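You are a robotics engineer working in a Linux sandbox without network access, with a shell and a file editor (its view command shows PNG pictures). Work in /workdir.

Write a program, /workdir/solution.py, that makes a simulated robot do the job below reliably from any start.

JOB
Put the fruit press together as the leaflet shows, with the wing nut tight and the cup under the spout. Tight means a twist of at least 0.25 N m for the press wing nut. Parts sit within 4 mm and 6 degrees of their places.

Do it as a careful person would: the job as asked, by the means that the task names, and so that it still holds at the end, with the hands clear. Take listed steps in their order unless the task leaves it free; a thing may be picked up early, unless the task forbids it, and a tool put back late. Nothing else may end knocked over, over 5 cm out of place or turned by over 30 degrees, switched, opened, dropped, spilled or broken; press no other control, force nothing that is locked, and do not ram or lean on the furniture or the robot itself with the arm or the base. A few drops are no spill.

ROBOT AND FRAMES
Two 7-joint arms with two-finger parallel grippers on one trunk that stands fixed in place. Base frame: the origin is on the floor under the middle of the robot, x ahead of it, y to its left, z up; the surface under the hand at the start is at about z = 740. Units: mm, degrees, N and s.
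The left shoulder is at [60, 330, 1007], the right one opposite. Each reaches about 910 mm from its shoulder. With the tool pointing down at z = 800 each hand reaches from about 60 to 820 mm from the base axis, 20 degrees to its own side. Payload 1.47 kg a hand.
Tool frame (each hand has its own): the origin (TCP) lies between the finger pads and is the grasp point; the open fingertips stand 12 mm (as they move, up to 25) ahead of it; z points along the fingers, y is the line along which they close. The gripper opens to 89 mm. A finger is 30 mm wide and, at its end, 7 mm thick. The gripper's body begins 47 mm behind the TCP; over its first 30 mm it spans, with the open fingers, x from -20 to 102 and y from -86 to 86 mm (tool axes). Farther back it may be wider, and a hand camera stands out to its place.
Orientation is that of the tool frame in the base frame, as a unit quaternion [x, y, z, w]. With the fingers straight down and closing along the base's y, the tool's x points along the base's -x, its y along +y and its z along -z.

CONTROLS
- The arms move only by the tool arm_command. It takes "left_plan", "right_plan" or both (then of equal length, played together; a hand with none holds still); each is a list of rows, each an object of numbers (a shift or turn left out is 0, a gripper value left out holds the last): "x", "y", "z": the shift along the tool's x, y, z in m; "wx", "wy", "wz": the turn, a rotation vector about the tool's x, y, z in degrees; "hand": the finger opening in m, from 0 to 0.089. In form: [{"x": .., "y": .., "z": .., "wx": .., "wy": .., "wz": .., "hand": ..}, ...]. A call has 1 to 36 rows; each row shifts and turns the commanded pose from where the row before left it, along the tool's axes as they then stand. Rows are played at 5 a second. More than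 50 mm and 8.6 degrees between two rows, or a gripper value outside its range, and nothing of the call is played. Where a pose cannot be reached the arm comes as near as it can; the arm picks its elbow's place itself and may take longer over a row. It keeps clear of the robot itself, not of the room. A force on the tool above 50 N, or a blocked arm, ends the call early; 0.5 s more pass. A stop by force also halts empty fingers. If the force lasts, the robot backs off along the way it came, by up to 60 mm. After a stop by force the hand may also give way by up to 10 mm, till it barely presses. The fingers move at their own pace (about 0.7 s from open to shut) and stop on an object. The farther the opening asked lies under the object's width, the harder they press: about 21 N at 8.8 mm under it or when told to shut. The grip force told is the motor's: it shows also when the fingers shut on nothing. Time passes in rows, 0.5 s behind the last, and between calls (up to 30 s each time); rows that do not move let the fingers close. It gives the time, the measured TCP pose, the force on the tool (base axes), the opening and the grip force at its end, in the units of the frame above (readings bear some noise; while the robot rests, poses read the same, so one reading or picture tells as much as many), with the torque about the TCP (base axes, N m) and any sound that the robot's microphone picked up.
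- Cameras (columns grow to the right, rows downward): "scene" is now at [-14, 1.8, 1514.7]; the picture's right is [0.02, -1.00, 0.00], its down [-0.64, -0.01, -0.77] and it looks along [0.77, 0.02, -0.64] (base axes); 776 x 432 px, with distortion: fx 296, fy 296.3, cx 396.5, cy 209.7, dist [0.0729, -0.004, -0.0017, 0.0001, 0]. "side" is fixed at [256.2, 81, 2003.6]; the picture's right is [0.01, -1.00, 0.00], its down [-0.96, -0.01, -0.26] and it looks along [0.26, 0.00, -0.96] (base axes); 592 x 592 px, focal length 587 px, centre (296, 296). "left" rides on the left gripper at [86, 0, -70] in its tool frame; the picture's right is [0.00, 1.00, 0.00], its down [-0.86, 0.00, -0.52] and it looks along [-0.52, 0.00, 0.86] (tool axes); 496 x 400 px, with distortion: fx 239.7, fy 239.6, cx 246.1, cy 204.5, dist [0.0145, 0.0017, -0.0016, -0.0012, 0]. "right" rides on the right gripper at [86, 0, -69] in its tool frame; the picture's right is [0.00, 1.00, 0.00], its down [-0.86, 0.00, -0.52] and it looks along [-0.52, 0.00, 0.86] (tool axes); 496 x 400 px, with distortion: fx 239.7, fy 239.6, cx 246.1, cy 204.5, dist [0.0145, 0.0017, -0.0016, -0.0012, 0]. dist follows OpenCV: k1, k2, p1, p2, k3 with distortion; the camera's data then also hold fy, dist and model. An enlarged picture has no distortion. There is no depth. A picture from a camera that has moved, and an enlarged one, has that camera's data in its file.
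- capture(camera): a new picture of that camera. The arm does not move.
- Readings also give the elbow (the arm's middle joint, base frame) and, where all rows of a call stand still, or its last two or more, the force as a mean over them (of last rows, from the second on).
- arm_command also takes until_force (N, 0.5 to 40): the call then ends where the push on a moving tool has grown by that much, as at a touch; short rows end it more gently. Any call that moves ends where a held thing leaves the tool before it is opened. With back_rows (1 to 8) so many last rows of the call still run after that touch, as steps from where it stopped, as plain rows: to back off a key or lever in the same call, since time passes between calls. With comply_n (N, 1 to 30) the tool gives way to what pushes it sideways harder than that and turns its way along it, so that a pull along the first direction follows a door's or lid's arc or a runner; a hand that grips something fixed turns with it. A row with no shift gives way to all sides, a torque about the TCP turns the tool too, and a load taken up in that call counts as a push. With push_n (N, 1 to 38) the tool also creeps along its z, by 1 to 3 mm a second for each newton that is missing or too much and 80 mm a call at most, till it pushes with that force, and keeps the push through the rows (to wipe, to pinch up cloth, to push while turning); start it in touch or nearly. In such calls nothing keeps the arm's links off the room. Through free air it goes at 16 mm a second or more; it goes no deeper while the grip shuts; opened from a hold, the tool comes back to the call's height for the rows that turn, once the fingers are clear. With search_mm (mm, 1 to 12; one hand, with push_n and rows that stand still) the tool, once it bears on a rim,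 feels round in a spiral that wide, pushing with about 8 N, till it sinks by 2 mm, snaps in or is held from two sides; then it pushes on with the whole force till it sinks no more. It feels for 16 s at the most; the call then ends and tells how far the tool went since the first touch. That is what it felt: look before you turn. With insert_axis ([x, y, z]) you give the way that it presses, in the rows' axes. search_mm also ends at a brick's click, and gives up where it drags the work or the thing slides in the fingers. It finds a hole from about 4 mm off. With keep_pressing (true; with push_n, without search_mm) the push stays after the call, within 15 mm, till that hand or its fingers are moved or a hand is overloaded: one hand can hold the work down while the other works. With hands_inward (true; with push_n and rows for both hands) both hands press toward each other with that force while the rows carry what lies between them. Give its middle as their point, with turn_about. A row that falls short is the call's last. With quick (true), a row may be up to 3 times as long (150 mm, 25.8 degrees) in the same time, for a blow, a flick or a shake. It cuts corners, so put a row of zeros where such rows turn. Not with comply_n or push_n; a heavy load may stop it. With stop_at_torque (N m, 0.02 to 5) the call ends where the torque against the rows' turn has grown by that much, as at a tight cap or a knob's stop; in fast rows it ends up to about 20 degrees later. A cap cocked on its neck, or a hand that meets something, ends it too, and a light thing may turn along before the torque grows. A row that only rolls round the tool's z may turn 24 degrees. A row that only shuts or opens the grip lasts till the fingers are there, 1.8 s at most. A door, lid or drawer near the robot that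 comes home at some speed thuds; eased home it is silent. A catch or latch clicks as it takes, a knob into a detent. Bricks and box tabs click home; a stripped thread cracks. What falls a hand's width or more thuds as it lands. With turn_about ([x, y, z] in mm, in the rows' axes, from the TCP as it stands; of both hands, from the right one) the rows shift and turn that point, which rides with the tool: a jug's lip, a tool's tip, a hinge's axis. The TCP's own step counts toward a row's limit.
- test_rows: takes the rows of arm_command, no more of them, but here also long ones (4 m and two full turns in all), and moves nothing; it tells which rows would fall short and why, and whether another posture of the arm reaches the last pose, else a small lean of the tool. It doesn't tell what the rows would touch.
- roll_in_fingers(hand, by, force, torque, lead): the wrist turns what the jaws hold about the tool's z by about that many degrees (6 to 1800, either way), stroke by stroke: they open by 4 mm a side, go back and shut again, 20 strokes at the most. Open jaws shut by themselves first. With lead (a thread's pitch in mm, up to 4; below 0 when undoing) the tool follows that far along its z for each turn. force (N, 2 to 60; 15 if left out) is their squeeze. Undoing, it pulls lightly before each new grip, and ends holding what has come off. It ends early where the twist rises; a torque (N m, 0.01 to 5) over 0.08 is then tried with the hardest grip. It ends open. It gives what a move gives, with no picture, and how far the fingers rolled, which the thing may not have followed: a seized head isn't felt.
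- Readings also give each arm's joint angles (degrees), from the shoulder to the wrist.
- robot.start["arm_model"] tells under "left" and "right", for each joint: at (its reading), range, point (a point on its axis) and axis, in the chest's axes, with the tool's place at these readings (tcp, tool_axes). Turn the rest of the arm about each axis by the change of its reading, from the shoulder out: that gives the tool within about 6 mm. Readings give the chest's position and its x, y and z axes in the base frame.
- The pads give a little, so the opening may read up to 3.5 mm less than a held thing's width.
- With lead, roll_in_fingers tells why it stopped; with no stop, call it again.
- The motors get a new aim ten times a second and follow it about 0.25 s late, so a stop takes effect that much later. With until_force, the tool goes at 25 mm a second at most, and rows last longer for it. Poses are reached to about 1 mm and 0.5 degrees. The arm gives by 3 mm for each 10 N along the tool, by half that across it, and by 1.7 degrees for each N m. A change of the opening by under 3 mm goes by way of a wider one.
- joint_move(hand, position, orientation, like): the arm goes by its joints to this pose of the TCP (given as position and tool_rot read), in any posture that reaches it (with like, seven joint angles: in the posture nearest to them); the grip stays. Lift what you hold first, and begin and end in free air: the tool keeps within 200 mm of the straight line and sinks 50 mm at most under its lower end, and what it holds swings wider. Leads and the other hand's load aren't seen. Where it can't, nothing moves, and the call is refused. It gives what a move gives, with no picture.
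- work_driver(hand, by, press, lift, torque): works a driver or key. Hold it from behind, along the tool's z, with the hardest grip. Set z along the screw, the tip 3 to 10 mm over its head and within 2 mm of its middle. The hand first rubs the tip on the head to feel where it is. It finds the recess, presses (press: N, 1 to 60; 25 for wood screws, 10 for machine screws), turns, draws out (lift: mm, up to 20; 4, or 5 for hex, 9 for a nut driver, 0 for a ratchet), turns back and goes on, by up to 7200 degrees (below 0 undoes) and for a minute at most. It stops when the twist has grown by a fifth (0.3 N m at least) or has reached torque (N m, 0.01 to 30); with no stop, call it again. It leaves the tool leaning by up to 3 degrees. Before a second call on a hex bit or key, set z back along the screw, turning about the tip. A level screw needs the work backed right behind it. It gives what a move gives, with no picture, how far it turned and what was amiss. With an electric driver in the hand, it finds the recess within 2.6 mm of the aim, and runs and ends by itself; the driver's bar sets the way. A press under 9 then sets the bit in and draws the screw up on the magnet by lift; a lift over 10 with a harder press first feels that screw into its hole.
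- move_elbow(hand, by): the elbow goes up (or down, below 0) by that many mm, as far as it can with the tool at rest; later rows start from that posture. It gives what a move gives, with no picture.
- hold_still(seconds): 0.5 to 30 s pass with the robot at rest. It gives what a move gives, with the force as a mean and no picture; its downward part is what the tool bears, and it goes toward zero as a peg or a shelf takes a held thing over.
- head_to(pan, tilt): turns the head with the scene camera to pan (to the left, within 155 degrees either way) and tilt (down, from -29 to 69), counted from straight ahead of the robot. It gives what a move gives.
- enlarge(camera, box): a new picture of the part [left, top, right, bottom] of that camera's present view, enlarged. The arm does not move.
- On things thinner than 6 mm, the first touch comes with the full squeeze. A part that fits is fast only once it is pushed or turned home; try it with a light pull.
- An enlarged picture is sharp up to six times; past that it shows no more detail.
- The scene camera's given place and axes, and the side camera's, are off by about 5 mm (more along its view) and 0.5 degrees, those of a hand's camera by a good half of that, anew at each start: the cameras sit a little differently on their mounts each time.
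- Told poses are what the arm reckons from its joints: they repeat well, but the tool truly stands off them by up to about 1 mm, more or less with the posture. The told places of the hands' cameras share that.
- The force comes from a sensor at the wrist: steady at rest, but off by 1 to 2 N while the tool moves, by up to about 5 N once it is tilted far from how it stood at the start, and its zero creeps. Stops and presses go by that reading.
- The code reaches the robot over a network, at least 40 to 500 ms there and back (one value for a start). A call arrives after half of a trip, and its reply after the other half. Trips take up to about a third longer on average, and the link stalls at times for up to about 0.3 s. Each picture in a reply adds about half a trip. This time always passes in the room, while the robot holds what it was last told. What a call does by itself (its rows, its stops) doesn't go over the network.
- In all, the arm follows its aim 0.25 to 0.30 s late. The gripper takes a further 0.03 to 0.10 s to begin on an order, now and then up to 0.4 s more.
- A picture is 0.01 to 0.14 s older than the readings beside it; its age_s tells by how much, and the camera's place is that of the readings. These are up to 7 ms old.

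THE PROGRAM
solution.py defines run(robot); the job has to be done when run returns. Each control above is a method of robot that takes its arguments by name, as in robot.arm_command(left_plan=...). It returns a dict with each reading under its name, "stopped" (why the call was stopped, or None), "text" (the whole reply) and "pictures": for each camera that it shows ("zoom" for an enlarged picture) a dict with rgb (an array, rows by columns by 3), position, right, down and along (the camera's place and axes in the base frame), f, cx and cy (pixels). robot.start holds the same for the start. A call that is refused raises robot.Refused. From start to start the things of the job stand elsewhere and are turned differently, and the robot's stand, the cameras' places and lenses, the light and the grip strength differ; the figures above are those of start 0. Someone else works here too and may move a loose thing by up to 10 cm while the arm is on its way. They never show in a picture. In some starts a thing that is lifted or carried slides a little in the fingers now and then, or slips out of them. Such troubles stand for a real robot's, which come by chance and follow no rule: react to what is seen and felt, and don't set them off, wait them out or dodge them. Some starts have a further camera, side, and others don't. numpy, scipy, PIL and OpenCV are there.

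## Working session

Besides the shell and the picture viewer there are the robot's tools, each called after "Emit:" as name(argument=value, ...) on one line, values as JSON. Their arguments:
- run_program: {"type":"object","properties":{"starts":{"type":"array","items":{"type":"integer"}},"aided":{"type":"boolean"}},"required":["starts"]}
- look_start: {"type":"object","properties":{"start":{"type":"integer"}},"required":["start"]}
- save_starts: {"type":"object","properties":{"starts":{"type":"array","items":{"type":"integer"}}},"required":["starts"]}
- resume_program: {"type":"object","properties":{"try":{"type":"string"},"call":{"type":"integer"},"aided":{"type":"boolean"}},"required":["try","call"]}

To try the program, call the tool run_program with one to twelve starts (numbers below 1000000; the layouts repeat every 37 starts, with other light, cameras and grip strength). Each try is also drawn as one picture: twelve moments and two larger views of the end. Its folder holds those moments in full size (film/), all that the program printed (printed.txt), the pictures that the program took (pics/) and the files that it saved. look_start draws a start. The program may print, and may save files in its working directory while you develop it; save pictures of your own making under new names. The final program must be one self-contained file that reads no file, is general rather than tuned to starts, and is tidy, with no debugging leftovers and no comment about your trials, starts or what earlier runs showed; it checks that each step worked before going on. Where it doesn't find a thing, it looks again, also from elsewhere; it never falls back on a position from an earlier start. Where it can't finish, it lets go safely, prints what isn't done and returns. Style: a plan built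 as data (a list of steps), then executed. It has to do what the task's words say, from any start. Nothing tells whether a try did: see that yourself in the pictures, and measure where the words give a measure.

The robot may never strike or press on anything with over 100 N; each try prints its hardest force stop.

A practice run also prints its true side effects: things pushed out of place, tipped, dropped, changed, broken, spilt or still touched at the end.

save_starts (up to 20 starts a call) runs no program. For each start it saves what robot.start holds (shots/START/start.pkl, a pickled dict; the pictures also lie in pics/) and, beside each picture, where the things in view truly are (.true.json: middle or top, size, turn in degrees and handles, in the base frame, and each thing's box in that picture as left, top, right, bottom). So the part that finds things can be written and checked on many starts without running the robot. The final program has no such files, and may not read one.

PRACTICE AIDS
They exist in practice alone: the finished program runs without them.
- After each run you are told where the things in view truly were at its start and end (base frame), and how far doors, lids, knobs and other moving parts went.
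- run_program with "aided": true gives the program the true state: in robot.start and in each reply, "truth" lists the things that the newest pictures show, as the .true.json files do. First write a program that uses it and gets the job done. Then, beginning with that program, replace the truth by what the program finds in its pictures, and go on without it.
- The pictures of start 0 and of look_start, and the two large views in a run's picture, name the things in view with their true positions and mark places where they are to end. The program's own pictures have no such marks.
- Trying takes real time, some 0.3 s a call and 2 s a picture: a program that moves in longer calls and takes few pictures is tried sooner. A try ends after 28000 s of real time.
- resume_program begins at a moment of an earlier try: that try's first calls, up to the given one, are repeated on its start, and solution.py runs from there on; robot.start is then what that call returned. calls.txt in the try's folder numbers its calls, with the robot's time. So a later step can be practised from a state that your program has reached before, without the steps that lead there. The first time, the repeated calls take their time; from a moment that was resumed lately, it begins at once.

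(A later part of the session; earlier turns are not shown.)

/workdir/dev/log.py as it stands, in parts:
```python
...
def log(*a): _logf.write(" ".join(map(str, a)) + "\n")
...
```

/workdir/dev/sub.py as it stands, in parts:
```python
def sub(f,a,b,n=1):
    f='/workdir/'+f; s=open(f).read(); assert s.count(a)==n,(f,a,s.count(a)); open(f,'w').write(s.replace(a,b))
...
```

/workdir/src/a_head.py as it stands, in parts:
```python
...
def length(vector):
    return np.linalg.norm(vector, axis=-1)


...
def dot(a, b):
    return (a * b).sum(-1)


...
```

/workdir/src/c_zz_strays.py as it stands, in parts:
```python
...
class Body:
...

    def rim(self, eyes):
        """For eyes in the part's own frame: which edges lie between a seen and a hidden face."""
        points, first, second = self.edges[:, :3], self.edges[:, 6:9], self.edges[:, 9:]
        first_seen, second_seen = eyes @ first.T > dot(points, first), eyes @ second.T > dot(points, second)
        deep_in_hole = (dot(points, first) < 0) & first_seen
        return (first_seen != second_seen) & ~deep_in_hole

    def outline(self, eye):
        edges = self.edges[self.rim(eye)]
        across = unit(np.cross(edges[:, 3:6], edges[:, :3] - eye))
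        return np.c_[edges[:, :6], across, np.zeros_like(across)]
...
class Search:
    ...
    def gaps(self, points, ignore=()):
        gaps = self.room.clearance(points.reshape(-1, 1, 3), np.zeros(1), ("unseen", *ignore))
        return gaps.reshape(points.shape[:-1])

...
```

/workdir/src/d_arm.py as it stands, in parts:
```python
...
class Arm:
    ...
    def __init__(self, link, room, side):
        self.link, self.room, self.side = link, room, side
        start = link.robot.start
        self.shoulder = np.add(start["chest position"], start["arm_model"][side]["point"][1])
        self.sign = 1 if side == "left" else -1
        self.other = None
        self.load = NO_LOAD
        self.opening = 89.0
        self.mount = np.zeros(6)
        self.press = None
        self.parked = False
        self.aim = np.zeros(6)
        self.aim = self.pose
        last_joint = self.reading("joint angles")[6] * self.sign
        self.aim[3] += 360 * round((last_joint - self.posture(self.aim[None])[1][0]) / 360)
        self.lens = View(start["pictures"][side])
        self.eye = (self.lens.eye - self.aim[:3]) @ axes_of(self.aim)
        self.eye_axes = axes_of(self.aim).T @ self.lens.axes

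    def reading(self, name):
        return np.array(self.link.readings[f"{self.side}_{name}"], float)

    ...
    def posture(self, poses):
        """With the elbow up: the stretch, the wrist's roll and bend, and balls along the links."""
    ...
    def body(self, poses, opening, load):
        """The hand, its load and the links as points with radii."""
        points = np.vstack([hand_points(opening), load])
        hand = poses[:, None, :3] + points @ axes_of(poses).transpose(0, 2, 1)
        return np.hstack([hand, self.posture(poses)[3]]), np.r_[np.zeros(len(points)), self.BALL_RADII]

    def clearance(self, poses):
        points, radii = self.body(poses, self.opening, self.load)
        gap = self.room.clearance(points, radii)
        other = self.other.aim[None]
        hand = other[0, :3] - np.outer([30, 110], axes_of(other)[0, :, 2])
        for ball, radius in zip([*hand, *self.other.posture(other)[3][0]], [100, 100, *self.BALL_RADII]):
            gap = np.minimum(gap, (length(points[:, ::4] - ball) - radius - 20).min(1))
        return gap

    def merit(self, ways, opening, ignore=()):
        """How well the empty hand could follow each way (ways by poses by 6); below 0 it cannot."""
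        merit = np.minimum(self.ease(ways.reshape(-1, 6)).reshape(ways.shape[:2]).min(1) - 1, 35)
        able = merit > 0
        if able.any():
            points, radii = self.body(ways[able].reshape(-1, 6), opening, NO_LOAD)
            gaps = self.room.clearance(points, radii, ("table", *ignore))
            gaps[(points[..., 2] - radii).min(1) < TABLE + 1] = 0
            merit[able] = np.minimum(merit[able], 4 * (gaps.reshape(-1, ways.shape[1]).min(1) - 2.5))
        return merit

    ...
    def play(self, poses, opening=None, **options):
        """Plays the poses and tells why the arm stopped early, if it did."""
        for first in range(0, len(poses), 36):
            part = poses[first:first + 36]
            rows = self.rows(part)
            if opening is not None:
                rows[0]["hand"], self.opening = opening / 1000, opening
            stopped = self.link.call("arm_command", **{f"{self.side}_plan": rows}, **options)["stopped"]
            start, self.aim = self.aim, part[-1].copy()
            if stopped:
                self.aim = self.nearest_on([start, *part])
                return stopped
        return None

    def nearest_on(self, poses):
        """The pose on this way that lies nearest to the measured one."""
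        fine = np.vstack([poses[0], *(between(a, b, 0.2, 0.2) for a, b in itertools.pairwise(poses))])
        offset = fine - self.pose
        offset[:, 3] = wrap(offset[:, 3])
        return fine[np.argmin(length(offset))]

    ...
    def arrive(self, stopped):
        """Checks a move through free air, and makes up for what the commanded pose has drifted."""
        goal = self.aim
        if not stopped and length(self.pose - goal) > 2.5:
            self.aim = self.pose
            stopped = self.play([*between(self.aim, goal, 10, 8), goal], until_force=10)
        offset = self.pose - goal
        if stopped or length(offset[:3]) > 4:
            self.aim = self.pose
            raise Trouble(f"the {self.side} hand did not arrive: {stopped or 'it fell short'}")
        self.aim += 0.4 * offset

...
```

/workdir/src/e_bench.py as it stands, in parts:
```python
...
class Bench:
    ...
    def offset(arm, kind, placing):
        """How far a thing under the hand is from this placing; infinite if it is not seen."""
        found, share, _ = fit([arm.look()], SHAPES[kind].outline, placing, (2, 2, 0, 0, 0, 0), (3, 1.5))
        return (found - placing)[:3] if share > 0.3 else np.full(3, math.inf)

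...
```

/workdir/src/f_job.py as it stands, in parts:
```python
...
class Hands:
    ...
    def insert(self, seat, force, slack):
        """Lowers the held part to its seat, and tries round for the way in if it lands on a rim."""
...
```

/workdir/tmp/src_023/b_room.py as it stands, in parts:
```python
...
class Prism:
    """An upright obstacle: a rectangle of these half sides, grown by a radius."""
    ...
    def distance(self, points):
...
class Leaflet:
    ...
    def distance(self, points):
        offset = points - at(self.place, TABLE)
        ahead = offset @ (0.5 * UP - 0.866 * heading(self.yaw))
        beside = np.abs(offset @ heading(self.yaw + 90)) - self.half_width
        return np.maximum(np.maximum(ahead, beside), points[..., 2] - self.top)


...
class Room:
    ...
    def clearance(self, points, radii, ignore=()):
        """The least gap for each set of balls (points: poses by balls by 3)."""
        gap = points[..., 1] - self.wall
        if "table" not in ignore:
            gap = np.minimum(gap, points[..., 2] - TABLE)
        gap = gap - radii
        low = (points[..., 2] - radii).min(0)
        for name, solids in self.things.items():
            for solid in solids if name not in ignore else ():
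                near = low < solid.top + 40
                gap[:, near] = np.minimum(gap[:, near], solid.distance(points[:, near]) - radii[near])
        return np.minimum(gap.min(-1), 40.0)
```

```bash
cd /workdir && cat src/f_job.py
```

```text
# ---------------------------------------------------------------------------- handling

NO_TILT = (0.0, 0.0, 0.0)


@dataclass
class Grip:
    """A hold on a part. The offset leads from the part's foot to the TCP: along the tool's
    heading, across it and up. The fingertips' lowest corner stands `low` over the foot. The skew
    leads from the part's heading to the tool's."""
    offset: np.ndarray
    lean: float
    width: float
    low: float
    skew: float = 0.0

    def pose(self, foot, yaw, tilt=NO_TILT):
        along, across, up = self.offset
        position = foot[:3] + along * heading(yaw) + across * heading(yaw + 90) + up * UP
        return tipped(pose_of(position, yaw, self.lean), tilt, foot[:3])


# For each part: the width where it is gripped, the fingertips' height, the grip's places across.
HOLDS = {"plate": (50, 17, [0]), "spacer": (52, 4, [0]), "washer": (45, 2.5, [0]), "nut": (32.6, 3, [0]),
         "hoop": (27, 1.5, [70, -70]), "cup": (54, 27, [0]), "slat": (10, 99, [0])}
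LEANS = (0, -12, -25, -38, 20, 32, 40)
PECKS = [(-2.5, 0), (2.5, 0), (0, -2), (0, 2), (-5, 0), (5, 0), (-2.5, 2), (2.5, -2), (-2.5, -2), (2.5, 2)]


def grips_for(kind):
    width, low, sides = HOLDS[kind]
    tip, grips = fingertip(width), []
    for lean, across in itertools.product(LEANS, sides):
        cos, sin, _ = heading(lean)
        along = tip * sin - np.clip(0.6 * lean, -12, 12) * cos
        if kind == "slat":
            spread = 16 * abs(sin) / cos - min(32 * cos, 16 * cos / max(abs(sin), 0.01))
            along = tip * sin - np.sign(lean) * (16 * cos + spread / 2)
        grips.append(Grip(np.array([along, across, low + tip * cos + 16 * abs(sin)]), lean, width, low))
    return grips


def side_grips(width, depth):
    """Holds on a lying slat by a corner of the fingertips, which reaches so far past its middle."""
    tip, grips = fingertip(width), []
    for lean, height in itertools.product((28, -28, 40, -40, 52, -52), (102, 80, 58)):
        cos, sin, _ = heading(lean)
        offset = [tip * sin + np.sign(lean) * (16 * cos - depth), 0, height + tip * cos - 16 * abs(sin)]
        grips.append(Grip(np.array(offset), lean, width, height - 32 * abs(sin), 0 if width == 10 else 90))
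    return grips


@dataclass
class Target:
    """Where a part's foot is to go, through which shifts it gets there, with which yaws of the
    tool, what the hand may come near, how the part is tilted, how far it is turned there, and
    how far the hand may lean."""
    foot: np.ndarray
    shifts: list
    yaws: Sequence = range(0, 360, 10)
    ignore: tuple = ()
    tilt: Sequence = NO_TILT
    turn: float = 0.0
    most_lean: float = 90.0

    def rate(self, arm, grip):
        """The merit and the yaw of the most comfortable way there; below 0 there is none."""
        if abs(grip.lean) > self.most_lean:
            return -1.0, 0.0
        stops = [(shift, 0.0) for shift in [0.0, *self.shifts]]
        stops += [(0.0, share * self.turn) for share in (0.5, 1) if self.turn]
        yaws = np.add(self.yaws, grip.skew)
        poses = np.array([grip.pose(self.foot, yaw, self.tilt) for yaw in yaws])
        yaws += (arm.unwound(poses) - poses)[:, 3]
        ways = np.array([[grip.pose(self.foot[:3] + shift, yaw + turn, self.tilt) for shift, turn in stops]
                         for yaw in yaws])
        merit = arm.merit(ways, min(grip.width + 26, 89), self.ignore)
        twist = np.abs(wrap(yaws + self.turn / 2 - bearing(self.foot[:3] - arm.shoulder)))
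        best = np.argmax(np.where(merit > 0, merit + 10 - twist / 18, merit))
        return merit[best], yaws[best]


def place_of(part):
    """A part's own place, as a target for the hand."""
    foot, tilt = upright(part.placing)
    way_out = turn_of(part.placing) @ UP if length(tilt) < 35 else UP
    yaws = foot[3] + np.array([0, 180]) if part.kind in ("slat", "nut") else range(0, 360, 10)
    if part.kind == "slat":
        return Target(foot, [26 * way_out], yaws, (part,) if part.stray else (part, "spindle", "basket"), tilt)
    return Target(foot, [45 * way_out], yaws, (part,), tilt)


@dataclass
class Hold:
    arm: Arm
    part: Part
    grip: Grip
    worth: float = 0.0

    @property
    def kept(self):
        return -4.5 < self.arm.width - self.grip.width < 2.5


class Hands:
    """Takes parts up, carries them and sets them down."""

    def __init__(self, bench):
        self.bench = bench
        self.hold = None
        self.blocked = []

    def holds(self, parts, target):
        """All holds that serve both the place of one of the parts and the target."""
        for arm, grip in itertools.product(self.bench.arms, grips_for(parts[0].kind)):
            there = target.rate(arm, grip)[0]
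            for part in parts if there > 0 else ():
                merit = min(there, place_of(part).rate(arm, grip)[0])
                if merit > 0:
                    reach = length(part.placing[:2] - arm.shoulder[:2])
                    yield Hold(arm, part, grip, merit - 0.7 * abs(grip.lean) - reach / 25 - 6 * arm.parked)

    def best_hold(self, parts, target):
        return max(self.holds(parts, target), key=lambda hold: hold.worth, default=None)

    def choose(self, kind, target, stands=()):
        """A hold on a part of this kind that can bring it to the target.

        If there is none, the part is first moved to a place from which there is one.
        """
        parts = self.bench.loose(kind)
        if not parts:
            raise Trouble(f"no {kind} is at hand")
        return self.best_hold(parts, target) or self.relay(parts, target, stands)

    def fetch(self, kind, target, stands=()):
        hold = self.choose(kind, target, stands)
        self.take(hold)
        return hold.arm

    def stopovers(self, kind, near, stands=()):
        """Parts as they would stand at the places where one can be left, the nearest first."""
        groups = [[Part(kind, placing) for placing in self.bench.free_places(SHAPES[kind])]]
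        if kind == "slat":
            groups = [[Part(kind, self.bench.in_rack(slot), slot) for slot in SLOTS],
                      [Part(kind, placing) for placing in stands], *groups]
        taken = self.blocked + [part.placing for part in self.bench.loose("slat")]
        return [part for group in groups for part in sorted(group, key=lambda p: length(p.placing[:2] - near[:2]))
                if all(length((part.placing - other)[:2]) > 20 for other in taken)]

    def relay(self, parts, target, stands):
        kind = parts[0].kind
        for stopover in self.stopovers(kind, (parts[0].placing[:2] + target.foot[:2]) / 2 - (100, 0), stands)[:40]:
            first = self.best_hold(parts, place_of(stopover))
            second = first and self.best_hold([stopover], target)
            if second:
                self.take(first)
                self.set_down(stopover)
                return second
        raise Trouble(f"no hand can bring the {kind} to the press")

    def berth(self, hold):
        """The nearest stopover that this hold can bring its part to, if there is any."""
        return next((stopover for stopover in self.stopovers(hold.part.kind, hold.part.placing)[:40]
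                     if place_of(stopover).rate(hold.arm, hold.grip)[0] > 0), None)

    def put_back(self):
        """Leaves the held part at a safe place near to where it came from."""
        stopover = self.berth(self.hold)
        if stopover is None:
            raise Trouble(f"there is no room to leave the {self.hold.part.kind}")
        self.set_down(stopover)

    def stray_holds(self, part):
        """The holds that can take a stray up, the firmest first."""
        tiers = [grips_for(part.kind)]
        if part.kind == "slat":
            tiers += [side_grips(*size) for size in ((10, 11), (29, 9), (29, 3.3), (29, 0.5))]
        for grips, part.placing in itertools.product(tiers, BODIES[part.kind].attitudes(part.placing)):
            holds = [Hold(arm, part, grip, place_of(part).rate(arm, grip)[0])
                     for arm, grip in itertools.product(self.bench.arms, grips)]
            yield from sorted((hold for hold in holds if hold.worth > 0),
                              key=lambda hold: 0.2 * abs(hold.grip.lean) - hold.worth)

    def rescue(self, part):
        """Stands a stray up at a free place, unless no hand can get at it as yet."""
        for hold in self.stray_holds(part):
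            if self.berth(hold):
                if part.kind == "slat":
                    self.bench.locate_rack(self.bench.by_distance(self.bench.rack)[0])
                self.take(hold)
                return self.put_back()

    def set_down(self, stopover):
        seat, grip, slat = self.bring(place_of(stopover)), self.hold.grip, stopover.kind == "slat"
        self.blocked.append(stopover.placing)
        self.insert(seat, 3, 12 if slat else 30)
        self.blocked.pop()
        foot = stopover.placing[:3] + at(self.hold.arm.aim - seat, 0)
        self.bench.put(stopover, np.r_[foot, seat[3] - grip.skew, 0, 0])
        self.release(9 if slat else 20, SHAPES[stopover.kind].height - grip.low + 12)

    def approach(self, hold):
        """Takes the open hand to just over the part; gives the pose in which to grip it."""
        arm, part, grip = self.bench.use(hold.arm), hold.part, hold.grip
        if part.kind != "slat" and not part.stray:
            self.bench.locate(arm, part, place_of(part).rate(arm, grip)[1])
        source = place_of(part)
        merit, yaw = source.rate(arm, grip)
        if merit <= 0:
            raise Trouble(f"the {part.kind} has moved out of the hand's reach")
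        goal, way_out = grip.pose(source.foot, yaw, source.tilt), unit(source.shifts[-1])
        hand = goal[:3] + hand_points(grip.width) @ axes_of(goal).T
        rise = (SHAPES[part.kind].extent(part.placing) @ way_out).max() - (hand @ way_out).min() + 9
        arm.travel(moved(goal, rise * way_out), min(grip.width + 24, 89))
        if part.stray:
            return goal
        if part.kind == "slat":
            yaw += self.sight_slat(arm, part)
        elif length(self.bench.offset(arm, part.kind, part.placing)) > 3:
            raise Trouble(f"the {part.kind} has been moved")
        return grip.pose(part.placing, yaw)

    def take(self, hold):
        goal = self.approach(hold)
        arm, part, grip, source = hold.arm, hold.part, hold.grip, place_of(hold.part)
        gate, opening = arm.aim.copy(), arm.opening
        if arm.feel(goal, 4):
            if length((arm.pose - goal)[:3]) > 3:
                arm.move(gate)
                raise Trouble(f"the fingers met something on their way to the {part.kind}")
            arm.move(moved(arm.pose, 3 * UP))
        arm.grip(0)
        if not hold.kept:
            self.bench.lose(part)
            arm.grip(opening)
            arm.move(gate)
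            raise Trouble(f"the fingers missed the {part.kind}")
        pose = tipped(arm.pose, -source.tilt, source.foot[:3])
        offset = pose[:3] - source.foot[:3]
        hold.grip = replace(grip, offset=np.array([offset @ heading(pose[3]), grip.offset[1], offset[2]]), lean=pose[4])
        arm.load = (SHAPES[part.kind].extent(part.placing) - arm.pose[:3]) @ axes_of(arm.pose)
        self.hold = hold
        self.bench.forget(part)
        arm.move(moved(goal, source.shifts[-1]))
        self.check_hold()

    def sight_slat(self, arm, slat):
        """Corrects a slat's placing by a look from just above; gives the change of its yaw."""
        expected, placing = slat.placing, self.bench.measure_slat(arm, slat.placing)
        if placing is None:
            self.bench.locate_rack(arm)
            if length((slat.placing - expected)[:2]) < 5:
                self.bench.lose(slat)
            raise Trouble("the slat is not where it was")
        if slat.slot is not None:
            self.bench.put_rack(moved(self.bench.rack, at(placing - self.bench.in_rack(slat.slot), 0)))
        slat.placing = np.r_[placing[:3] + turn_of(placing) @ (105 * UP) - 105 * UP, placing[3], 0, 0]
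        return placing[3] - expected[3]

    def check_hold(self):
        if not self.hold.kept:
            raise Trouble(f"the {self.hold.part.kind} slipped out of the fingers")

    def bring(self, target):
        """Carries the held part to the target's last shift; gives the pose at the target."""
        arm, grip = self.hold.arm, self.hold.grip
        seat = grip.pose(target.foot, target.rate(arm, grip)[1], target.tilt)
        arm.travel(moved(seat, target.shifts[-1]))
        self.check_hold()
        return seat

    def lower(self, seat, force):
        """Lowers the held part till it rests on something; gives its height over the seat."""
        arm, before = self.hold.arm, math.inf
        while True:
            arm.feel(np.r_[seat[:2], seat[2] - 4.5, arm.aim[3:]], force)
            self.check_hold()
            height = arm.pose[2] - seat[2]
            if height < 2 or height > before - 2:
                return height
            before = height

    def insert(self, seat, force, slack):
        """Lowers the held part to its seat, and tries round for the way in if it lands on a rim."""
        arm, kind, start = self.hold.arm, self.hold.part.kind, self.hold.arm.aim.copy()
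        height = self.lower(seat, force)
        for along, across in PECKS if kind == "slat" else ():
            if height >= slack:
                place = seat[:3] + along * heading(seat[3]) + across * heading(seat[3] + 90)
                above = np.r_[arm.aim[:2], seat[2] + height + 3, arm.aim[3:]]
                arm.move(above, np.r_[place[:2], above[2:]])
                height = self.lower(np.r_[place, seat[3:]], force)
        if height >= slack and kind != "slat":
            arm.search(force, 7)
            height = self.lower(np.r_[arm.aim[:2], seat[2:]], force)
        if not -3.5 < height < slack:
            arm.move(np.r_[arm.aim[:2], start[2:]], step=10)
            raise Trouble(f"the {kind} does not find its seat")

    def release(self, spare, rise):
        arm, grip = self.hold.arm, self.hold.grip
        arm.grip(grip.width + spare)
        arm.load, self.hold = NO_LOAD, None
        arm.move(moved(arm.aim, rise * UP))

    def empty(self):
        """Leaves the hands empty: what they still hold is put back, what they have lost is noted."""
        if self.hold is None:
            return
        self.hold.arm.grip(0)
        if self.hold.kept:
            return self.put_back()
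        self.bench.lose(Part(self.hold.part.kind, self.hold.arm.pose))
        self.release(9, 30)


class Fork:
    """The open fingers on both sides of the nut's hub, where they can drive its wings round."""
    OPENING, HEIGHT, LIFT = 46.0, 993.0, 42.0
    PLAY = 46.0

    def __init__(self, arm, press):
        self.arm, self.middle = arm, at(press, self.HEIGHT)
        self.last = bearing(self.middle - arm.shoulder) - 90
        self.placed = False
        for slant in (0, 3, 6, 9, 12):
            self.tilt = slant * heading(self.last)
            if arm.ease(self.pose(self.last, self.LIFT)[None])[0] > 6:
                break

    def pose(self, yaw, lift=0.0):
        middle = self.middle + lift * UP
        return tipped(pose_of(middle, yaw), self.tilt, middle)

    def roll(self, start, end, step, lift=0.0):
        return [self.pose(yaw, lift) for yaw in (start, *sweep(start, end, step), end)]

    def straddle(self, wings):
        """Comes down between the wings, as far back as the wrist allows; tells whether it got there."""
        arm = self.arm
        first = self.last + 60 + (wings - self.PLAY / 2 - self.last - 60) % 180
        if self.placed:
            arm.arrive(arm.play(self.roll(arm.aim[3], first, 23, self.LIFT)))
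        else:
            arm.travel(self.pose(first, self.LIFT), self.OPENING)
        self.placed = not arm.feel(self.pose(first), 6, step=10)
        if not self.placed:
            arm.move(self.pose(first, self.LIFT))
        return self.placed

    def drive(self, free, torque):
        """Makes one stroke, quickly while the nut runs free; tells whether it resists with this torque."""
        arm, idle = self.arm, self.arm.twist
        brake = np.clip(arm.aim[3] - self.PLAY / 2 - free, self.last, arm.aim[3])
        seated = arm.play(self.roll(arm.aim[3], brake, 16) + self.roll(brake, self.last, 3), stop_at_torque=0.3)
        while seated and arm.twist - idle < torque and arm.aim[3] > self.last - 55:
            arm.play(self.roll(arm.aim[3], arm.aim[3] - 4, 2))
        return arm.twist - idle >= torque

    def back_off(self):
        """Turns back till the fingers stand clear of the wings."""
        self.arm.play(self.roll(self.arm.aim[3], self.arm.aim[3] + 12, 6))

    def leave(self):
        yaw = self.arm.aim[3] + 12
        self.arm.move(self.pose(yaw), self.pose(yaw, self.LIFT))
```

```bash
cd /workdir && cat src/g_steps.py; cat dev/e.py dev/inj.py dev/log.py dev/mk.sh dev/f.sh
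```

```text
# ---------------------------------------------------------------------------- the steps

class Job:
    """The steps of the job. Each may be called again after trouble, and then does what is left."""
    FIRST_TURN = 130.0
    FREE_RUN = 2100.0
    TIGHT = 0.55

    def __init__(self, robot):
        self.bench = Bench(robot)
        self.room, self.hands = self.bench.room, Hands(self.bench)
        self.stack_top = TRAY_FLOOR
        self.empty_pockets = list(range(12))
        self.wings = self.mark = self.cup_offset = None
        self.nut_turned = 0.0

    def press_for(self, arm):
        """The press as this arm has measured it."""
        return self.bench.press if arm.press is None else arm.press

    def recover(self, attempt):
        """Empties the hands and retrieves strays. After repeated trouble, it looks round anew."""
        self.hands.empty()
        if self.bench.rack is None or not (self.bench.strays() or attempt > 1):
            return
        if self.stack_top == TRAY_FLOOR and not self.bench.strays():
            self.bench.find_press()
        self.bench.measure_press()
        if self.stack_top > TRAY_FLOOR:
            self.bench.follow_press()
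        for part in self.bench.strays():
            if self.bench.find_stray(part):
                self.retrieve(part)
        if attempt > 1 or self.bench.missing():
            self.bench.survey()

    def retrieve(self, part):
        """Leaves a stray that has fallen into its own place there, and makes any other usable."""
        foot, tilt = upright(part.placing)
        pockets = [index for index in self.empty_pockets if length((foot - self.pocket(self.bench.press, index))[:3]) < 5]
        on_stack = length(foot[:3] - at(self.bench.press, self.stack_top)) < 7
        if part.kind == "slat" and pockets and length(tilt) < 6:
            self.bench.forget(part)
            self.note_slat(pockets[0])
        elif part.kind in ("plate", "spacer", "washer") and on_stack:
            self.bench.forget(part)
            self.note_threaded(part.kind)
        elif part.kind != "slat" and length(tilt) < 3.5:
            self.bench.forget(part)
            self.bench.put(Part(part.kind), foot)
        else:
            self.hands.rescue(part)

    def look_around(self):
        if self.bench.rack is None:
            self.bench.find_press()
        self.bench.measure_press()
        self.bench.survey()
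        if self.bench.missing():
            raise Trouble(f"not in sight: {', '.join(self.bench.missing())}")

    def thread(self, kind, left):
        """Puts a plate, spacer or washer over the spindle, so that so many of its kind are left."""
        def target(press):
            return Target(at(press, self.stack_top), [(SPINDLE_TOP + 14 - self.stack_top) * UP],
                          ignore=("tray", "stack"))

        if self.bench.wanted[kind] > left:
            arm = self.hands.fetch(kind, target(self.bench.press))
            self.hands.insert(self.hands.bring(target(self.press_for(arm))), 8, 20)
            self.note_threaded(kind)
            self.hands.release(20, SPINDLE_TOP + 30 - self.stack_top)

    def note_threaded(self, kind):
        self.stack_top += SHAPES[kind].height
        self.bench.wanted[kind] -= 1
        self.room.things["stack"] = [Prism(self.bench.press, self.stack_top, 26)]

    # ---- the slats

    @staticmethod
    def pocket(press, index):
        """The placing of a slat in this pocket, counted anticlockwise from the spout."""
        out = press[3] + 30 * index
        return placing_of(press[:3] + POCKET_RADIUS * heading(out), TRAY_FLOOR, out + 90)

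    def pocket_target(self, press, index, slant, gate=(0, 0, 0)):
        """The way into a pocket, from a gate: outward, along and up from just over its mouth."""
        placing, above = self.pocket(press, index), (POCKET_TOP + 14 - TRAY_FLOOR) * UP
        along = heading(placing[3])
        shift = gate[0] * heading(placing[3] - 90) + gate[1] * along + gate[2] * UP
        return Target(placing[:3], [above, above + shift], placing[3] + np.array([0, 180]),
                      ("spindle", "stack", "basket"), -slant * along)

    def slant_for(self, index):
        """How far a slat has to lean inward for a hand to reach this pocket."""
        for slant in (0.0, 2.0, 4.0):
            target = self.pocket_target(self.bench.press, index, slant)
            holds = itertools.product(self.bench.arms, grips_for("slat"))
            if any(target.rate(arm, grip)[0] > 2 for arm, grip in holds):
                return slant
        return 6.0

    def next_pocket(self):
        """Of the present half of the ring, the first pocket that the fewest slats can reach."""
        def choice(index):
            target = self.pocket_target(self.bench.press, index, self.slant_for(index))
            return len({hold.part for hold in self.hands.holds(self.bench.loose("slat"), target)})

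        return min((index for index in self.empty_pockets if index // 6 == self.empty_pockets[0] // 6), key=choice)

    def stand_slat(self, left):
        """Stands a slat in a pocket, so that so many pockets are left empty."""
        if len(self.empty_pockets) <= left:
            return
        if not self.bench.loose("slat"):
            raise Trouble("no slat is at hand")
        if len(self.empty_pockets) == 12:
            self.bench.locate_rack(self.bench.by_distance(self.bench.rack)[0])
        index = self.next_pocket()
        slant = self.slant_for(index)
        stands = [self.pocket(self.bench.press, other) for other in self.empty_pockets if other != index]
        arm = self.hands.fetch("slat", self.pocket_target(self.bench.press, index, slant), stands)
        press, grip = self.press_for(arm), self.hands.hold.grip
        for gate in ((0, 0, 100), (10, 34, 0), (10, -34, 0), (38, 0, 0), (0, 0, 0)):
            target = self.pocket_target(press, index, slant, gate)
            merit, yaw = target.rate(arm, grip)
            if merit > 0 and arm.clearance(grip.pose(target.foot + target.shifts[-1], yaw, target.tilt)[None])[0] > 9:
                break
        seat = self.hands.bring(target)
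        if arm.feel(moved(seat, target.shifts[0]), 4):
            arm.move(moved(seat, target.shifts[-1]))
            raise Trouble("the slat meets something on its way to the pocket")
        self.hands.insert(seat, 6, 14)
        self.hands.release(9, 28)
        if self.bench.measure_slat(arm, self.pocket(press, index)) is None:
            self.bench.lose(Part("slat", self.pocket(press, index)))
            raise Trouble("the slat does not stand in its pocket")
        self.note_slat(index)

    def note_slat(self, index):
        self.empty_pockets.remove(index)
        self.room.things["basket"].append(SHAPES["slat"].solid(self.pocket(self.bench.press, index)))

    def fit_hoop(self):
        def target(press):
            return Target(at(press, HOOP_FOOT), [(SPINDLE_TOP + 16 - HOOP_FOOT) * UP],
                          ignore=("spindle", "stack", "basket"), most_lean=5)

        if self.bench.wanted["hoop"]:
            arm = self.hands.fetch("hoop", target(self.bench.press))
            self.hands.insert(self.hands.bring(target(self.press_for(arm))), 10, 9)
            self.bench.wanted["hoop"] = 0
            self.room.things["basket"] = [SHAPES["hoop"].solid(placing_of(self.bench.press, HOOP_FOOT))]
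            self.hands.release(9, 60)

    # ---- the wing nut

    def start_nut(self):
        """Sets the nut on the spindle and turns it till it holds against a pull."""
        def target(press):
            return Target(at(press, NUT_START), [18 * UP], ignore=("spindle", "stack"), turn=-self.FIRST_TURN)

        if not self.bench.wanted["nut"]:
            return
        arm = self.hands.fetch("nut", target(self.bench.press))
        press, grip = self.press_for(arm), self.hands.hold.grip
        seat = self.hands.bring(target(press))
        for searched in (False, True):
            arm.feel(moved(seat, -4 * UP), 4, step=2.5)
            if searched:
                arm.search(6, 6)
            self.hands.check_hold()
            foot = at(press[:2] + (arm.aim - seat)[:2], arm.pose[2] - grip.offset[2] - 1.5)
            poses = [grip.pose(foot - turn * PITCH / 360 * UP, seat[3] - turn)
                     for turn in np.linspace(0, self.FIRST_TURN, 18)]
            jammed = arm.play(poses, stop_at_torque=0.3)
            if not jammed and arm.feel(moved(arm.aim, 7 * UP), 5, step=2):
                self.wings, self.nut_turned = arm.aim[3], self.FIRST_TURN
                self.bench.wanted["nut"] = 0
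                self.room.things["nut"] = [SHAPES["nut"].solid(placing_of(press, NUT_START))]
                return self.hands.release(14, Fork.LIFT)
            arm.play([moved(pose, 3 * UP) for pose in poses[::-1] if pose[3] >= arm.aim[3]] + [moved(seat, 8 * UP)])
        arm.move(moved(seat, 18 * UP))
        raise Trouble("the nut does not take on the thread")

    def tighten_nut(self):
        """Drives the nut down, half a turn a stroke, and turns it tight."""
        arm = self.bench.use(self.bench.by_distance(self.bench.press)[0])
        fork, tight = Fork(arm, self.press_for(arm)), False
        for _ in range(20):
            if not fork.straddle(self.wings):
                self.wings += 90
                continue
            wings = arm.aim[3] + fork.PLAY / 2
            tight = fork.drive(self.FREE_RUN - self.nut_turned, self.TIGHT)
            self.wings = arm.aim[3] + fork.PLAY
            self.nut_turned += wings - self.wings
            fork.back_off()
            if tight:
                break
        fork.leave()
        if not tight:
            raise Trouble("the nut does not get tight")
        if self.nut_turned < (NUT_START - NUT_SEAT - 3) / PITCH * 360:
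            raise Trouble("the nut jams before it is down")

    # ---- the cup

    def set_cup(self):
        """Sets the cup on the board before the spout and slides it under."""
        out = heading(self.bench.press[3])

        def target(foot):
            return Target(at(foot, BOARD_TOP), [24 * out, 24 * out + 30 * UP], ignore=("board",))

        if self.bench.wanted["cup"]:
            expected = target(self.bench.press[:3] + CUP_DISTANCE * out)
            hold = self.hands.choose("cup", expected)
            self.mark = self.bench.locate_mark(hold.arm)
            self.hands.take(hold)
            self.slide_cup(hold.arm, target(self.mark))
        if length(self.cup_offset) > 3.5:
            raise Trouble("the cup is not on its ring")

    def slide_cup(self, arm, target):
        seat = self.hands.bring(target)
        arm.feel(moved(seat, target.shifts[0] - 5 * UP), 2, step=2.5)
        seat[2] = arm.pose[2] + 1.2
        arm.move(moved(seat, target.shifts[0]))
        if arm.feel(seat, 4):
            arm.move(moved(seat, target.shifts[0]), moved(seat, target.shifts[1]))
            raise Trouble("the cup does not go under the spout")
        arm.feel(moved(seat, -4 * UP), 2, step=1.5)
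        self.bench.wanted["cup"] = 0
        self.room.things["cup"] = [SHAPES["cup"].solid(self.mark)]
        seat[2] = arm.pose[2]
        self.hands.release(26, 40)
        for _ in range(2):
            self.cup_offset = self.bench.offset(arm, "cup", self.mark)
            if not 2 < length(self.cup_offset) < 12:
                return
            arm.feel(moved(seat, self.cup_offset), 4)
            arm.grip(0)
            arm.feel(seat, 6)
            arm.grip(80)
            arm.move(moved(seat, 40 * UP))
        self.cup_offset = self.bench.offset(arm, "cup", self.mark)

    def clear_hands(self):
        self.hands.empty()
        for arm in self.bench.arms:
            arm.park()


# ---------------------------------------------------------------------------- the plan

@dataclass
class Step:
    name: str
    action: Callable
    arguments: tuple = ()


PLAN = [
    Step("find the press and its parts", Job.look_around),
    Step("put the pressing plate on the spindle", Job.thread, ("plate", 0)),
    *(Step(f"put spacer {number} on the spindle", Job.thread, ("spacer", 3 - number)) for number in (1, 2, 3)),
    *(Step(f"stand slat {number} in its pocket", Job.stand_slat, (12 - number,)) for number in range(1, 13)),
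    Step("fit the hoop over the slats", Job.fit_hoop),
    Step("put the washer on the spindle", Job.thread, ("washer", 0)),
    Step("start the wing nut", Job.start_nut),
    Step("tighten the wing nut", Job.tighten_nut),
    Step("slide the cup under the spout", Job.set_cup),
]
LAST_STEP = Step("take the hands away", Job.clear_hands)
ATTEMPTS = 5


def carry_out(job, step):
    for attempt in range(ATTEMPTS):
        try:
            if attempt:
                job.recover(attempt)
            step.action(job, *step.arguments)
            return True
        except Trouble as trouble:
            print(f"{step.name}: {trouble}")
    return False


def run(robot):
    job = Job(robot)
    left = list(itertools.dropwhile(lambda step: carry_out(job, step), PLAN))
    if not carry_out(job, LAST_STEP):
        left.append(LAST_STEP)
    print("Not done: " + "; ".join(step.name for step in left) if left else "The press is put together.")
_bring = Hands.bring
def bring(self, target):
    seat = _bring(self, target); arm = self.hold.arm
    pts = arm.pose[:3] + np.vstack([arm.load, arm.load + [10, 10, 0], arm.load - [10, 10, 0]]) @ axes_of(arm.pose).T
    if INHAND:
        arm.look(pts); _pk.dump((arm.load, self.hold.grip.offset, self.hold.part.kind, arm.mount, arm.pose), open("h%03d.pkl" % Link.n, "wb"))
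        mid = (arm.pose[:3] + arm.load @ axes_of(arm.pose).T); mid = (mid.max(0) + mid.min(0)) / 2
        near = sorted(LAST[0].get("truth") or [], key=lambda t: length(np.array(t["centre"]) - mid))[:1]
        for t in near: log("   INHAND", self.hold.part.kind, t["name"], ((t["centre"] - mid) @ turn_of(placing_of((0, 0), 0, arm.pose[3]))).round(1), "tilt", t["tilt"])
    return seat
Hands.bring = bring
INHAND = False
_leave = Fork.leave
def leave(self):
    _leave(self); self.arm.look(); log("   NUTPIC", self.middle, self.arm.mount)
Fork.leave = leave
_release = Hands.release
def release(self, spare, rise):
    h = self.hold; _release(self, spare, rise)
    if h.part.kind in ("hoop", "nut") or h.part.kind in ("plate", "washer") and rise > 50: h.arm.look(); log("   AFTER", h.part.kind, h.arm.press, h.arm.mount)
Hands.release = release
_print = print
def print(*a): _print(*a); log("PRINT", *a)
def run(robot):
    job = Job(robot) if STATE is None else load_state(robot)
    for k, step in enumerate(PLAN + [LAST_STEP]):
        if k < getattr(job, "done", 0): continue
        log("==", step.name); t = _tm.time()
        try: ok = carry_out(job, step)
        except Exception as e: print("CRASH", step.name, repr(e)); log(_tb.format_exc()); return
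        if not ok: print("GAVE UP", step.name); save_state(job); return
        job.done = k + 1; log("real %.0f" % (_tm.time() - t)); save_state(job)
    job.bench.link.picture("scene", View(job.bench.link.picture("scene"), job.bench.head_mount).box_round(np.vstack([around(job.bench.press, 180, z) for z in (740, 990)])))
# deliberate drops, handled by the program's own recovery
RNG = np.random.default_rng(); PLANNED = [False]; JOB = [None]; CHANCE = {"slat": 0.3}; OTHER = 0.25; RESCUING = [False]
_play = Arm.play
def play(self, poses, opening=None, **o):
    if not PLANNED[0] or JOB[0].hands.hold is None: return _play(self, poses, opening, **o)
    hold = JOB[0].hands.hold; PLANNED[0] = False
    poses = np.array(poses); k = int(RNG.integers(len(poses))); lead = max(0, k - 30)
    if lead: _play(self, poses[:lead]); poses = poses[lead:]; k -= lead
    part = poses[:k + 3]; rows = self.rows(part); rows[min(k + 1, len(rows) - 1)]["hand"] = min(hold.grip.width + 8, 89) / 1000
    self.link.call("arm_command", **{self.side + "_plan": rows}, **o); self.aim = self.pose
    log("DROP", hold.part.kind, self.aim[:3].round())
    self.play([moved(self.aim, 25 * UP)])
    return "a held thing left the tool"
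Arm.play = play
_bring0 = Hands.bring
def bring(self, target):
    PLANNED[0] = not RESCUING[0] and DROPS[0] == 0 and RNG.random() < CHANCE.get(self.hold.part.kind, OTHER); DROPS[0] += PLANNED[0]
    return _bring0(self, target)
Hands.bring = bring
DROPS = [0]
_carry_out = carry_out
def carry_out(job, step):
    JOB[0] = job; DROPS[0] = 0; return _carry_out(job, step)
_recover = Job.recover
def recover(self, attempt):
    RESCUING[0] = True
    try: _recover(self, attempt)
    finally: RESCUING[0] = False
Job.recover = recover

# ======== dev only
import pickle as _pk, time as _tm
_logf = open('log.txt', 'w', buffering=1)
def log(*a): _logf.write(" ".join(map(str, a)) + "\n")
_call = Link.call
LAST = [None]
def _logged(self, control, **a):
    r = _call(self, control, **a)
    Link.n = getattr(Link, "n", 0) + 1; LAST[0] = r
    for k, p in r.get("pictures", {}).items():
        q = dict(p); q["cam"] = a.get("camera"); q["truth"] = r.get("truth"); q["readings"] = {k: v for k, v in self.readings.items() if k not in ("pictures", "text", "truth", "arm_model")}
        _pk.dump(q, open("p%03d.pkl" % Link.n, "wb"))
    if control == "arm_command":
        h = "left" if "left_plan" in a else "right"
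        e = Rotation.from_quat(r[h + "_tool_rot"]).as_euler("ZYX", degrees=True); e[2] = wrap(e[2] - 180)
        extra = [l for l in r["text"].split("\n") if not l.startswith(("left_", "right_", "time_s", "chest", "head", "stopped in"))]
        if abs(e[1]) + abs(e[2]) > 42: extra.append(np.round(r[h + "_joint angles"]).astype(int).tolist())
        log("  #%d t%.0f %s n%d %s p%s e%s F%s M%s w%s %s %s" % (Link.n, r["time_s"], h[0], len(a[h + "_plan"]), {k[:7]: v for k, v in a.items() if "plan" not in k and k != "insert_axis"} or "", r[h + "_position"], e.round(1), r[h + "_force"], r[h + "_moment"], r[h + "_grip_width"], (r["stopped"] or "").replace("the force on the tool changed by as much as was asked; the commanded pose now", "TOUCH@").split("@")[0].replace("stopped in ", "").replace(" (right hand)", "").replace(" (left hand)", "")[:200], extra or ""))
    else:
        log("  #%d %s %s" % (Link.n, control, {k: np.round(v).tolist() if k in ("position", "pan") else v for k, v in a.items() if k not in ("orientation", "like")}), *([r["stopped"]] if r.get("stopped") else []))
    return r
Link.call = _logged
np.set_printoptions(suppress=True, linewidth=200, precision=2)
import sys as _sys, types as _ty, io as _io, base64 as _b64, zlib as _zl, traceback as _tb
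def _register():
    m = _ty.ModuleType("sol"); m.__dict__.update(globals()); _sys.modules["sol"] = m
    for v in list(globals().values()):
        if isinstance(v, type) and v.__module__ in (__name__, "builtins", "sol") and v.__name__ in globals() and getattr(v, "__qualname__", "") not in dir(__builtins__) and not v.__module__.startswith(("scipy", "coll")):
            try: v.__module__ = "sol"
            except TypeError: pass
def save_state(job):
    _register(); link = job.bench.link; robot, readings = link.robot, link.readings; link.robot = link.readings = None
    ims = [a.lens.image for a in job.bench.arms]
    for a in job.bench.arms: a.lens.image = None
    try: _pk.dump(job, open("state_%d.pkl" % Link.n, "wb"))
    finally: link.robot, link.readings = robot, readings
    log("STATE", Link.n)
def load_state(robot):
    _register(); job = _pk.loads(_zl.decompress(_b64.b64decode(STATE))); Link.n = STATE_N
    job.bench.link.robot, job.bench.link.readings = robot, robot.start
    for a in job.bench.arms: log("resumed off", (a.pose - a.aim).round(1)); a.aim = a.pose
    return job
def truth(job, *names):
    for t in job.bench.link.readings.get("truth", []):
        if any(n in t.get("name", "") for n in names): log("   truth", t)
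_fit, _best_fit = fit, best_fit
def best_fit(view, outline, guess, *a):
    global fit
    keep, fit = fit, _fit
    r = _best_fit(view, outline, guess, *a); fit = keep
    log("   fit", outline.__name__, r[0][:6].round(1), "moved", (r[0] - guess)[:4].round(1), "share %.2f" % r[1]); return r
def fit(views, outline, guess, *a, **k):
    r = _fit(views, outline, guess, *a, **k); log("   fit", outline.__name__, r[0][:6].round(1), "moved", (r[0] - guess)[:4].round(1), "share %.2f" % r[1]); return r
_bfit = Body.fit
def _body_fit(self, views, guess):
    global fit
    keep, fit = fit, _fit
    p, sh = _bfit(self, views, guess); fit = keep; c = p[:3] + turn_of(p) @ UP * self.edges[:, 2].max() / 2
    t = min(LAST[0].get("truth") or [dict(centre=(0, 0, 0), name="", tilt=0)], key=lambda t: length(t["centre"] - c))
    log("   STRAY #%d" % Link.n, guess.round(1).tolist(), "->", p.round(1), "share %.2f tilt %.0f" % (sh, length(upright(p)[1])), "| truth", t["name"], (c - t["centre"]).round(1), t["tilt"]); return p, sh
Body.fit = _body_fit
_take = Hands.take
def _logged_take(self, hold):
    if hold.part.stray: log("   RESCUE", hold.arm.side, hold.grip, "worth %.0f" % hold.worth); save_state(JOB[0]) if "JOB" in globals() else None
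    return _take(self, hold)
Hands.take = _logged_take
#!/bin/bash
# dev/mk.sh runfile [statefile]
cd /workdir
cat src/[a-z]_*.py dev/log.py > solution.py
if [ -n "$2" ]; then python3 - "$2" >> solution.py <<'P'
import sys,base64,zlib,re
print('STATE = %r\nSTATE_N = %s'%(base64.b64encode(zlib.compress(open(sys.argv[1],'rb').read())),re.search(r'state_(\d+)',sys.argv[1]).group(1)))
P
else echo "STATE = None" >> solution.py; fi
cat $1 >> solution.py
python3 -m py_compile solution.py
#!/bin/bash
sed -e "s/{'camera': '\([a-z]*\)'.*/\1/" -e 's/  */ /g' -e 's/_outline//' -e "s/{'until_f': \([0-9]*\)}/u\1/" -e 's/; the commanded.*//' -e "s/{'stop_at': 0.3}/T/" -e 's/the torque grew by the amount asked/TQ/' | cut -c1-${1:-150}
```

```bash
cd /workdir && cat dev/sub.py tmp/dr6.py dev/drops.py dev/dryall.sh && cp -r src tmp/src_026 && cat > tmp/ed1.py <<'EOF'
import sys; sys.path.insert(0,'dev')
from sub import sub, cut
# 1. other shoulder, falling short, resync
sub('src/d_arm.py', '''        self.aim = np.zeros(6)
        self.aim = self.pose
        last_joint = self.reading("joint angles")[6] * self.sign
        self.aim[3] += 360 * round((last_joint - self.posture(self.aim[None])[1][0]) / 360)
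''', '''        self.aim = np.zeros(6)
        self.resync()
''')
sub('src/d_arm.py', '''    @property
    def twist(self):''', '''    def resync(self):
        """Takes the measured pose for the commanded one, with its yaw counted as the wrist is turned."""
        self.aim = self.pose
        last_joint = self.reading("joint angles")[6] * self.sign
        self.aim[3] += 360 * round((last_joint - self.posture(self.aim[None])[1][0]) / 360)

    @property
    def twist(self):''')
sub('src/d_arm.py', '''    def clearance(self, poses):
        points, radii = self.body(poses, self.opening, self.load)
        gap = self.room.clearance(points, radii)
''', '''    def gaps(self, points, radii, ignore=()):
        """The least gaps to the room and to the other arm's shoulder."""
        shoulder = Prism(self.other.shoulder, 1300, 125)
        return np.minimum(self.room.clearance(points, radii, ignore), (shoulder.distance(points) - radii).min(1))

    def clearance(self, poses):
        points, radii = self.body(poses, self.opening, self.load)
        gap = self.gaps(points, radii)
''')
sub('src/d_arm.py', 'gaps = self.room.clearance(points, radii, ("table", *ignore))', 'gaps = self.gaps(points, radii, ("table", *ignore))')
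sub('src/d_arm.py', '''            start, self.aim = self.aim, part[-1].copy()
            if stopped:
                self.aim = self.nearest_on([start, *part])
                return stopped
''', '''            start, self.aim = self.aim, part[-1].copy()
            if stopped or length(self.pose - self.aim) > 15:
                self.aim = self.nearest_on([start, *part])
                return stopped or "it fell short"
''')
sub('src/d_arm.py', '''        if stopped or length(offset[:3]) > 4:
            self.aim = self.pose
''', '''        if stopped or length(offset[:3]) > 4:
            self.resync()
''')
sub('src/b_room.py', 'low = (points[..., 2] - radii).min(0)', 'low = (points[..., 2] - radii).min(0, initial=math.inf)')
# 2. creases
sub('src/c_zz_strays.py', '''    def rim(self, eyes):
        """For eyes in the part's own frame: which edges lie between a seen and a hidden face."""
        points, first, second = self.edges[:, :3], self.edges[:, 6:9], self.edges[:, 9:]
        first_seen, second_seen = eyes @ first.T > dot(points, first), eyes @ second.T > dot(points, second)
        deep_in_hole = (dot(points, first) < 0) & first_seen
        return (first_seen != second_seen) & ~deep_in_hole

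    def outline(self, eye):
        edges = self.edges[self.rim(eye)]
''', '''    def rim(self, eyes, creases=False):
        """For eyes in the part's own frame: which edges lie between a seen and a hidden face, or
        (with creases) between two seen faces that are square to each other."""
        points, first, second = self.edges[:, :3], self.edges[:, 6:9], self.edges[:, 9:]
        first_seen, second_seen = eyes @ first.T > dot(points, first), eyes @ second.T > dot(points, second)
        deep_in_hole = (dot(points, first) < 0) & first_seen
        creased = creases & first_seen & second_seen & (dot(first, second) < 0.5)
        return ((first_seen != second_seen) | creased) & ~deep_in_hole

    def outline(self, eye):
        edges = self.edges[self.rim(eye, creases=True)]
''')
sub('dev/log.py', '''"head", "stopped in"))]''', '''"head", "stopped in")) and "joints allow" not in l]''')
EOF
python3 tmp/ed1.py; ls runs | tail; grep -h STRAY runs/026*/log.txt | cut -c1-260
```

```text
def sub(f,a,b,n=1):
    f='/workdir/'+f; s=open(f).read(); assert s.count(a)==n,(f,a,s.count(a)); open(f,'w').write(s.replace(a,b))
def cut(f,a,b,new):
    "replace from the start of a up to the start of b"
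    f='/workdir/'+f; s=open(f).read(); assert s.count(a)==1,(f,a,s.count(a)); i=s.index(a); j=s.index(b,i) if b else len(s); open(f,'w').write(s[:i]+new+s[j:])
# plan rescue for the offline cases
exec(open('/workdir/dev/st.py').read()); exec(open('/workdir/dev/drops.py').read())
from multiprocessing import Pool
import time
D=list(drops(sys.argv[1])); CF='tmp/found_%s.pkl'%sys.argv[1][5:8]
def find(k):
    d=D[k]; b=d['job'].bench; body=BODIES[d['kind']]
    S=Search(d['views'],body,b.room,b.pale_things()).placings(d['pose'])
    if d['kind']=='slat' and d['truth']:
        c=np.array(d['truth'][-1]['centre']); S=sorted(S,key=lambda p:length(p[:3]+turn_of(p)@(57.5*UP)-c))
    return [body.fit(d['views'],p) for p in S[:1]]
def plan(k):
    d=D[k]; b=d['job'].bench; H=d['job'].hands; H.blocked=[]
    for p in b.parts: p.stray=False
    if not R[k]: return
    p,sh=R[k][0]; part=Part(d['kind'],stray=True); b.put(part,BODIES[d['kind']].attitudes(p)[0]); t=time.time(); msg='NO HOLD'; n=0
    for h in H.stray_holds(part):
        s=H.berth(h); n+=1; msg='NO BERTH %d'%n
        if s: msg='%s lean %d w %d low %.0f along %.0f worth %.0f -> %s'%(h.arm.side,h.grip.lean,h.grip.width,h.grip.low,h.grip.offset[0],h.worth,s.slot or s.placing[:2].round()); break
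    e=SHAPES[d['kind']].extent(p)
    print(k,d['kind'],'sh %.2f tilt %.0f z %.0f..%.0f r %.0f'%(sh,length(upright(part.placing)[1]),e[:,2].min(),e[:,2].max(),length((e.mean(0)-b.press[:3])[:2])),'%.0fs'%(time.time()-t),msg,flush=True)
if os.path.exists(CF): R=pickle.load(open(CF,'rb'))
else:
    with Pool(2) as P: R=P.map(find,range(len(D)))
    pickle.dump(R,open(CF,'wb'))
with Pool(2) as P: P.map(plan,range(len(D)))
# exec after st.py: drops(pattern) yields dict(run, kind, stage, pose, job, views, truth, call)
import re,os
def drops(pat):
    for d in sorted(_g.glob(pat)):
        L=open(d+'/log.txt').read(); known=[]
        for m in re.finditer(r'DROP (\w+) (\w+) \[(.*?)\] (\w+) \[(.*?)\]\nSTATE (\d+)',L):
            job=load_job(d+'/state_%s.pkl'%m.group(6)); arm=[a for a in job.bench.arms if a.side==m.group(4)][0]
            V=[LV(d+'/p%03d.pkl'%int(n),arm.mount) for n in m.group(5).split(',') if n]
            T={}
            for v in V:
                for t in v.p['truth'] or []: T[(t['name'],tuple(np.round(np.array(t['centre'])/4)))]=t
            b=job.bench; solids=[s.place for s in b.room.things['basket']]+[p.placing for p in b.loose('slat')]
            new=[t for t in T.values() if 'slat' in t['name'] and all(length(np.array(t['centre'])-(s[:3]+57.5*UP))>9 for s in solids) and all(length(np.array(t['centre'])-k)>9 for k in known)]
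            old=list(known); known+=[np.array(t['centre']) for t in new]
            yield dict(run=d[5:],kind=m.group(1),stage=m.group(2),pose=np.array(m.group(3).split(),float),job=job,arm=arm,views=V,truth=new,call=int(m.group(6)),old=old,all=list(T.values()))
#!/bin/bash
cd /workdir; export OMP_NUM_THREADS=1 OPENBLAS_NUM_THREADS=1
(timeout 560 python3 dev/dry.py $1 $2 0 2 4 6 7 8 10 12 14 16 > tmp/d1.txt 2>&1 &  timeout 560 python3 dev/dry.py $1 $2 1 3 5 9 11 13 15 17 18 19 > tmp/d2.txt 2>&1; wait); sort -n tmp/d1.txt tmp/d2.txt
024_start54
024_start56
025_start74
025_start76
025_start77
025_start79
026_start75
026_start78
027_start75
028_start75
   STRAY #64 [279.0, -243.2, 739.9, -63.1, -0.3, 0.9] -> [ 279.1 -243.1  740.7  -63.2    0.1   -0. ] share 0.73 tilt 0 | truth pressing plate [ 0.2 -1.1  0.7] 0
   STRAY #163 [453.3, 119.5, 806.5, -122.2, 58.7, 133.5] -> [ 453.6  119.7  808.5 -120.5   59.4  134.6] share 0.93 tilt 111 | truth press slat [-0.1  0.3  1. ] 70
   STRAY #187 [453.4, 121.0, 809.0, -118.2, 57.7, 137.1] -> [ 453.5  119.7  808.  -120.6   59.5  134.4] share 0.91 tilt 111 | truth press slat [-0.2  0.3  0.6] 70
   STRAY #214 [426.5, 223.2, 768.7, 19.8, 1.1, 91.4] -> [426.3 222.9 770.   19.8   8.1  89.9] share 0.79 tilt 90 | truth press slat [-0.3 -0.1  3.1] 90
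   STRAY #226 [427.3, 223.9, 778.0, 19.8, 0.1, 89.8] -> [426.9 223.6 773.8  19.8   9.5  90. ] share 0.83 tilt 90 | truth press slat [0.3 0.6 6.8] 90
   STRAY #287 [467.4, 114.8, 782.1, -160.2, -1.1, 90.1] -> [ 465.1  114.8  769.9 -160.2   -8.5   90.2] share 0.92 tilt 90 | truth press slat [-0.3 -0.2  2.8] 90
   STRAY #315 [401.9, 205.7, 766.5, 49.5, 5.8, 87.4] -> [401.6 205.4 769.4  49.7  -1.9  90.5] share 0.76 tilt 91 | truth press slat [-0.6  0.4  1.8] 90
   STRAY #98 [314.3, -524.7, 739.2, 84.7, -0.5, 0.5] -> [ 314.2 -524.2  740.    85.7   -0.3    0.5] share 0.88 tilt 1 | truth spacer block [-1.7 -0.3 -0. ] 0
   STRAY #127 [408.0, -491.4, 739.4, 124.3, 3.3, 0.7] -> [ 406.8 -489.9  739.9  124.7   -0.7    0.5] share 0.87 tilt 1 | truth spacer block [-1.   0.  -0.1] 0
```

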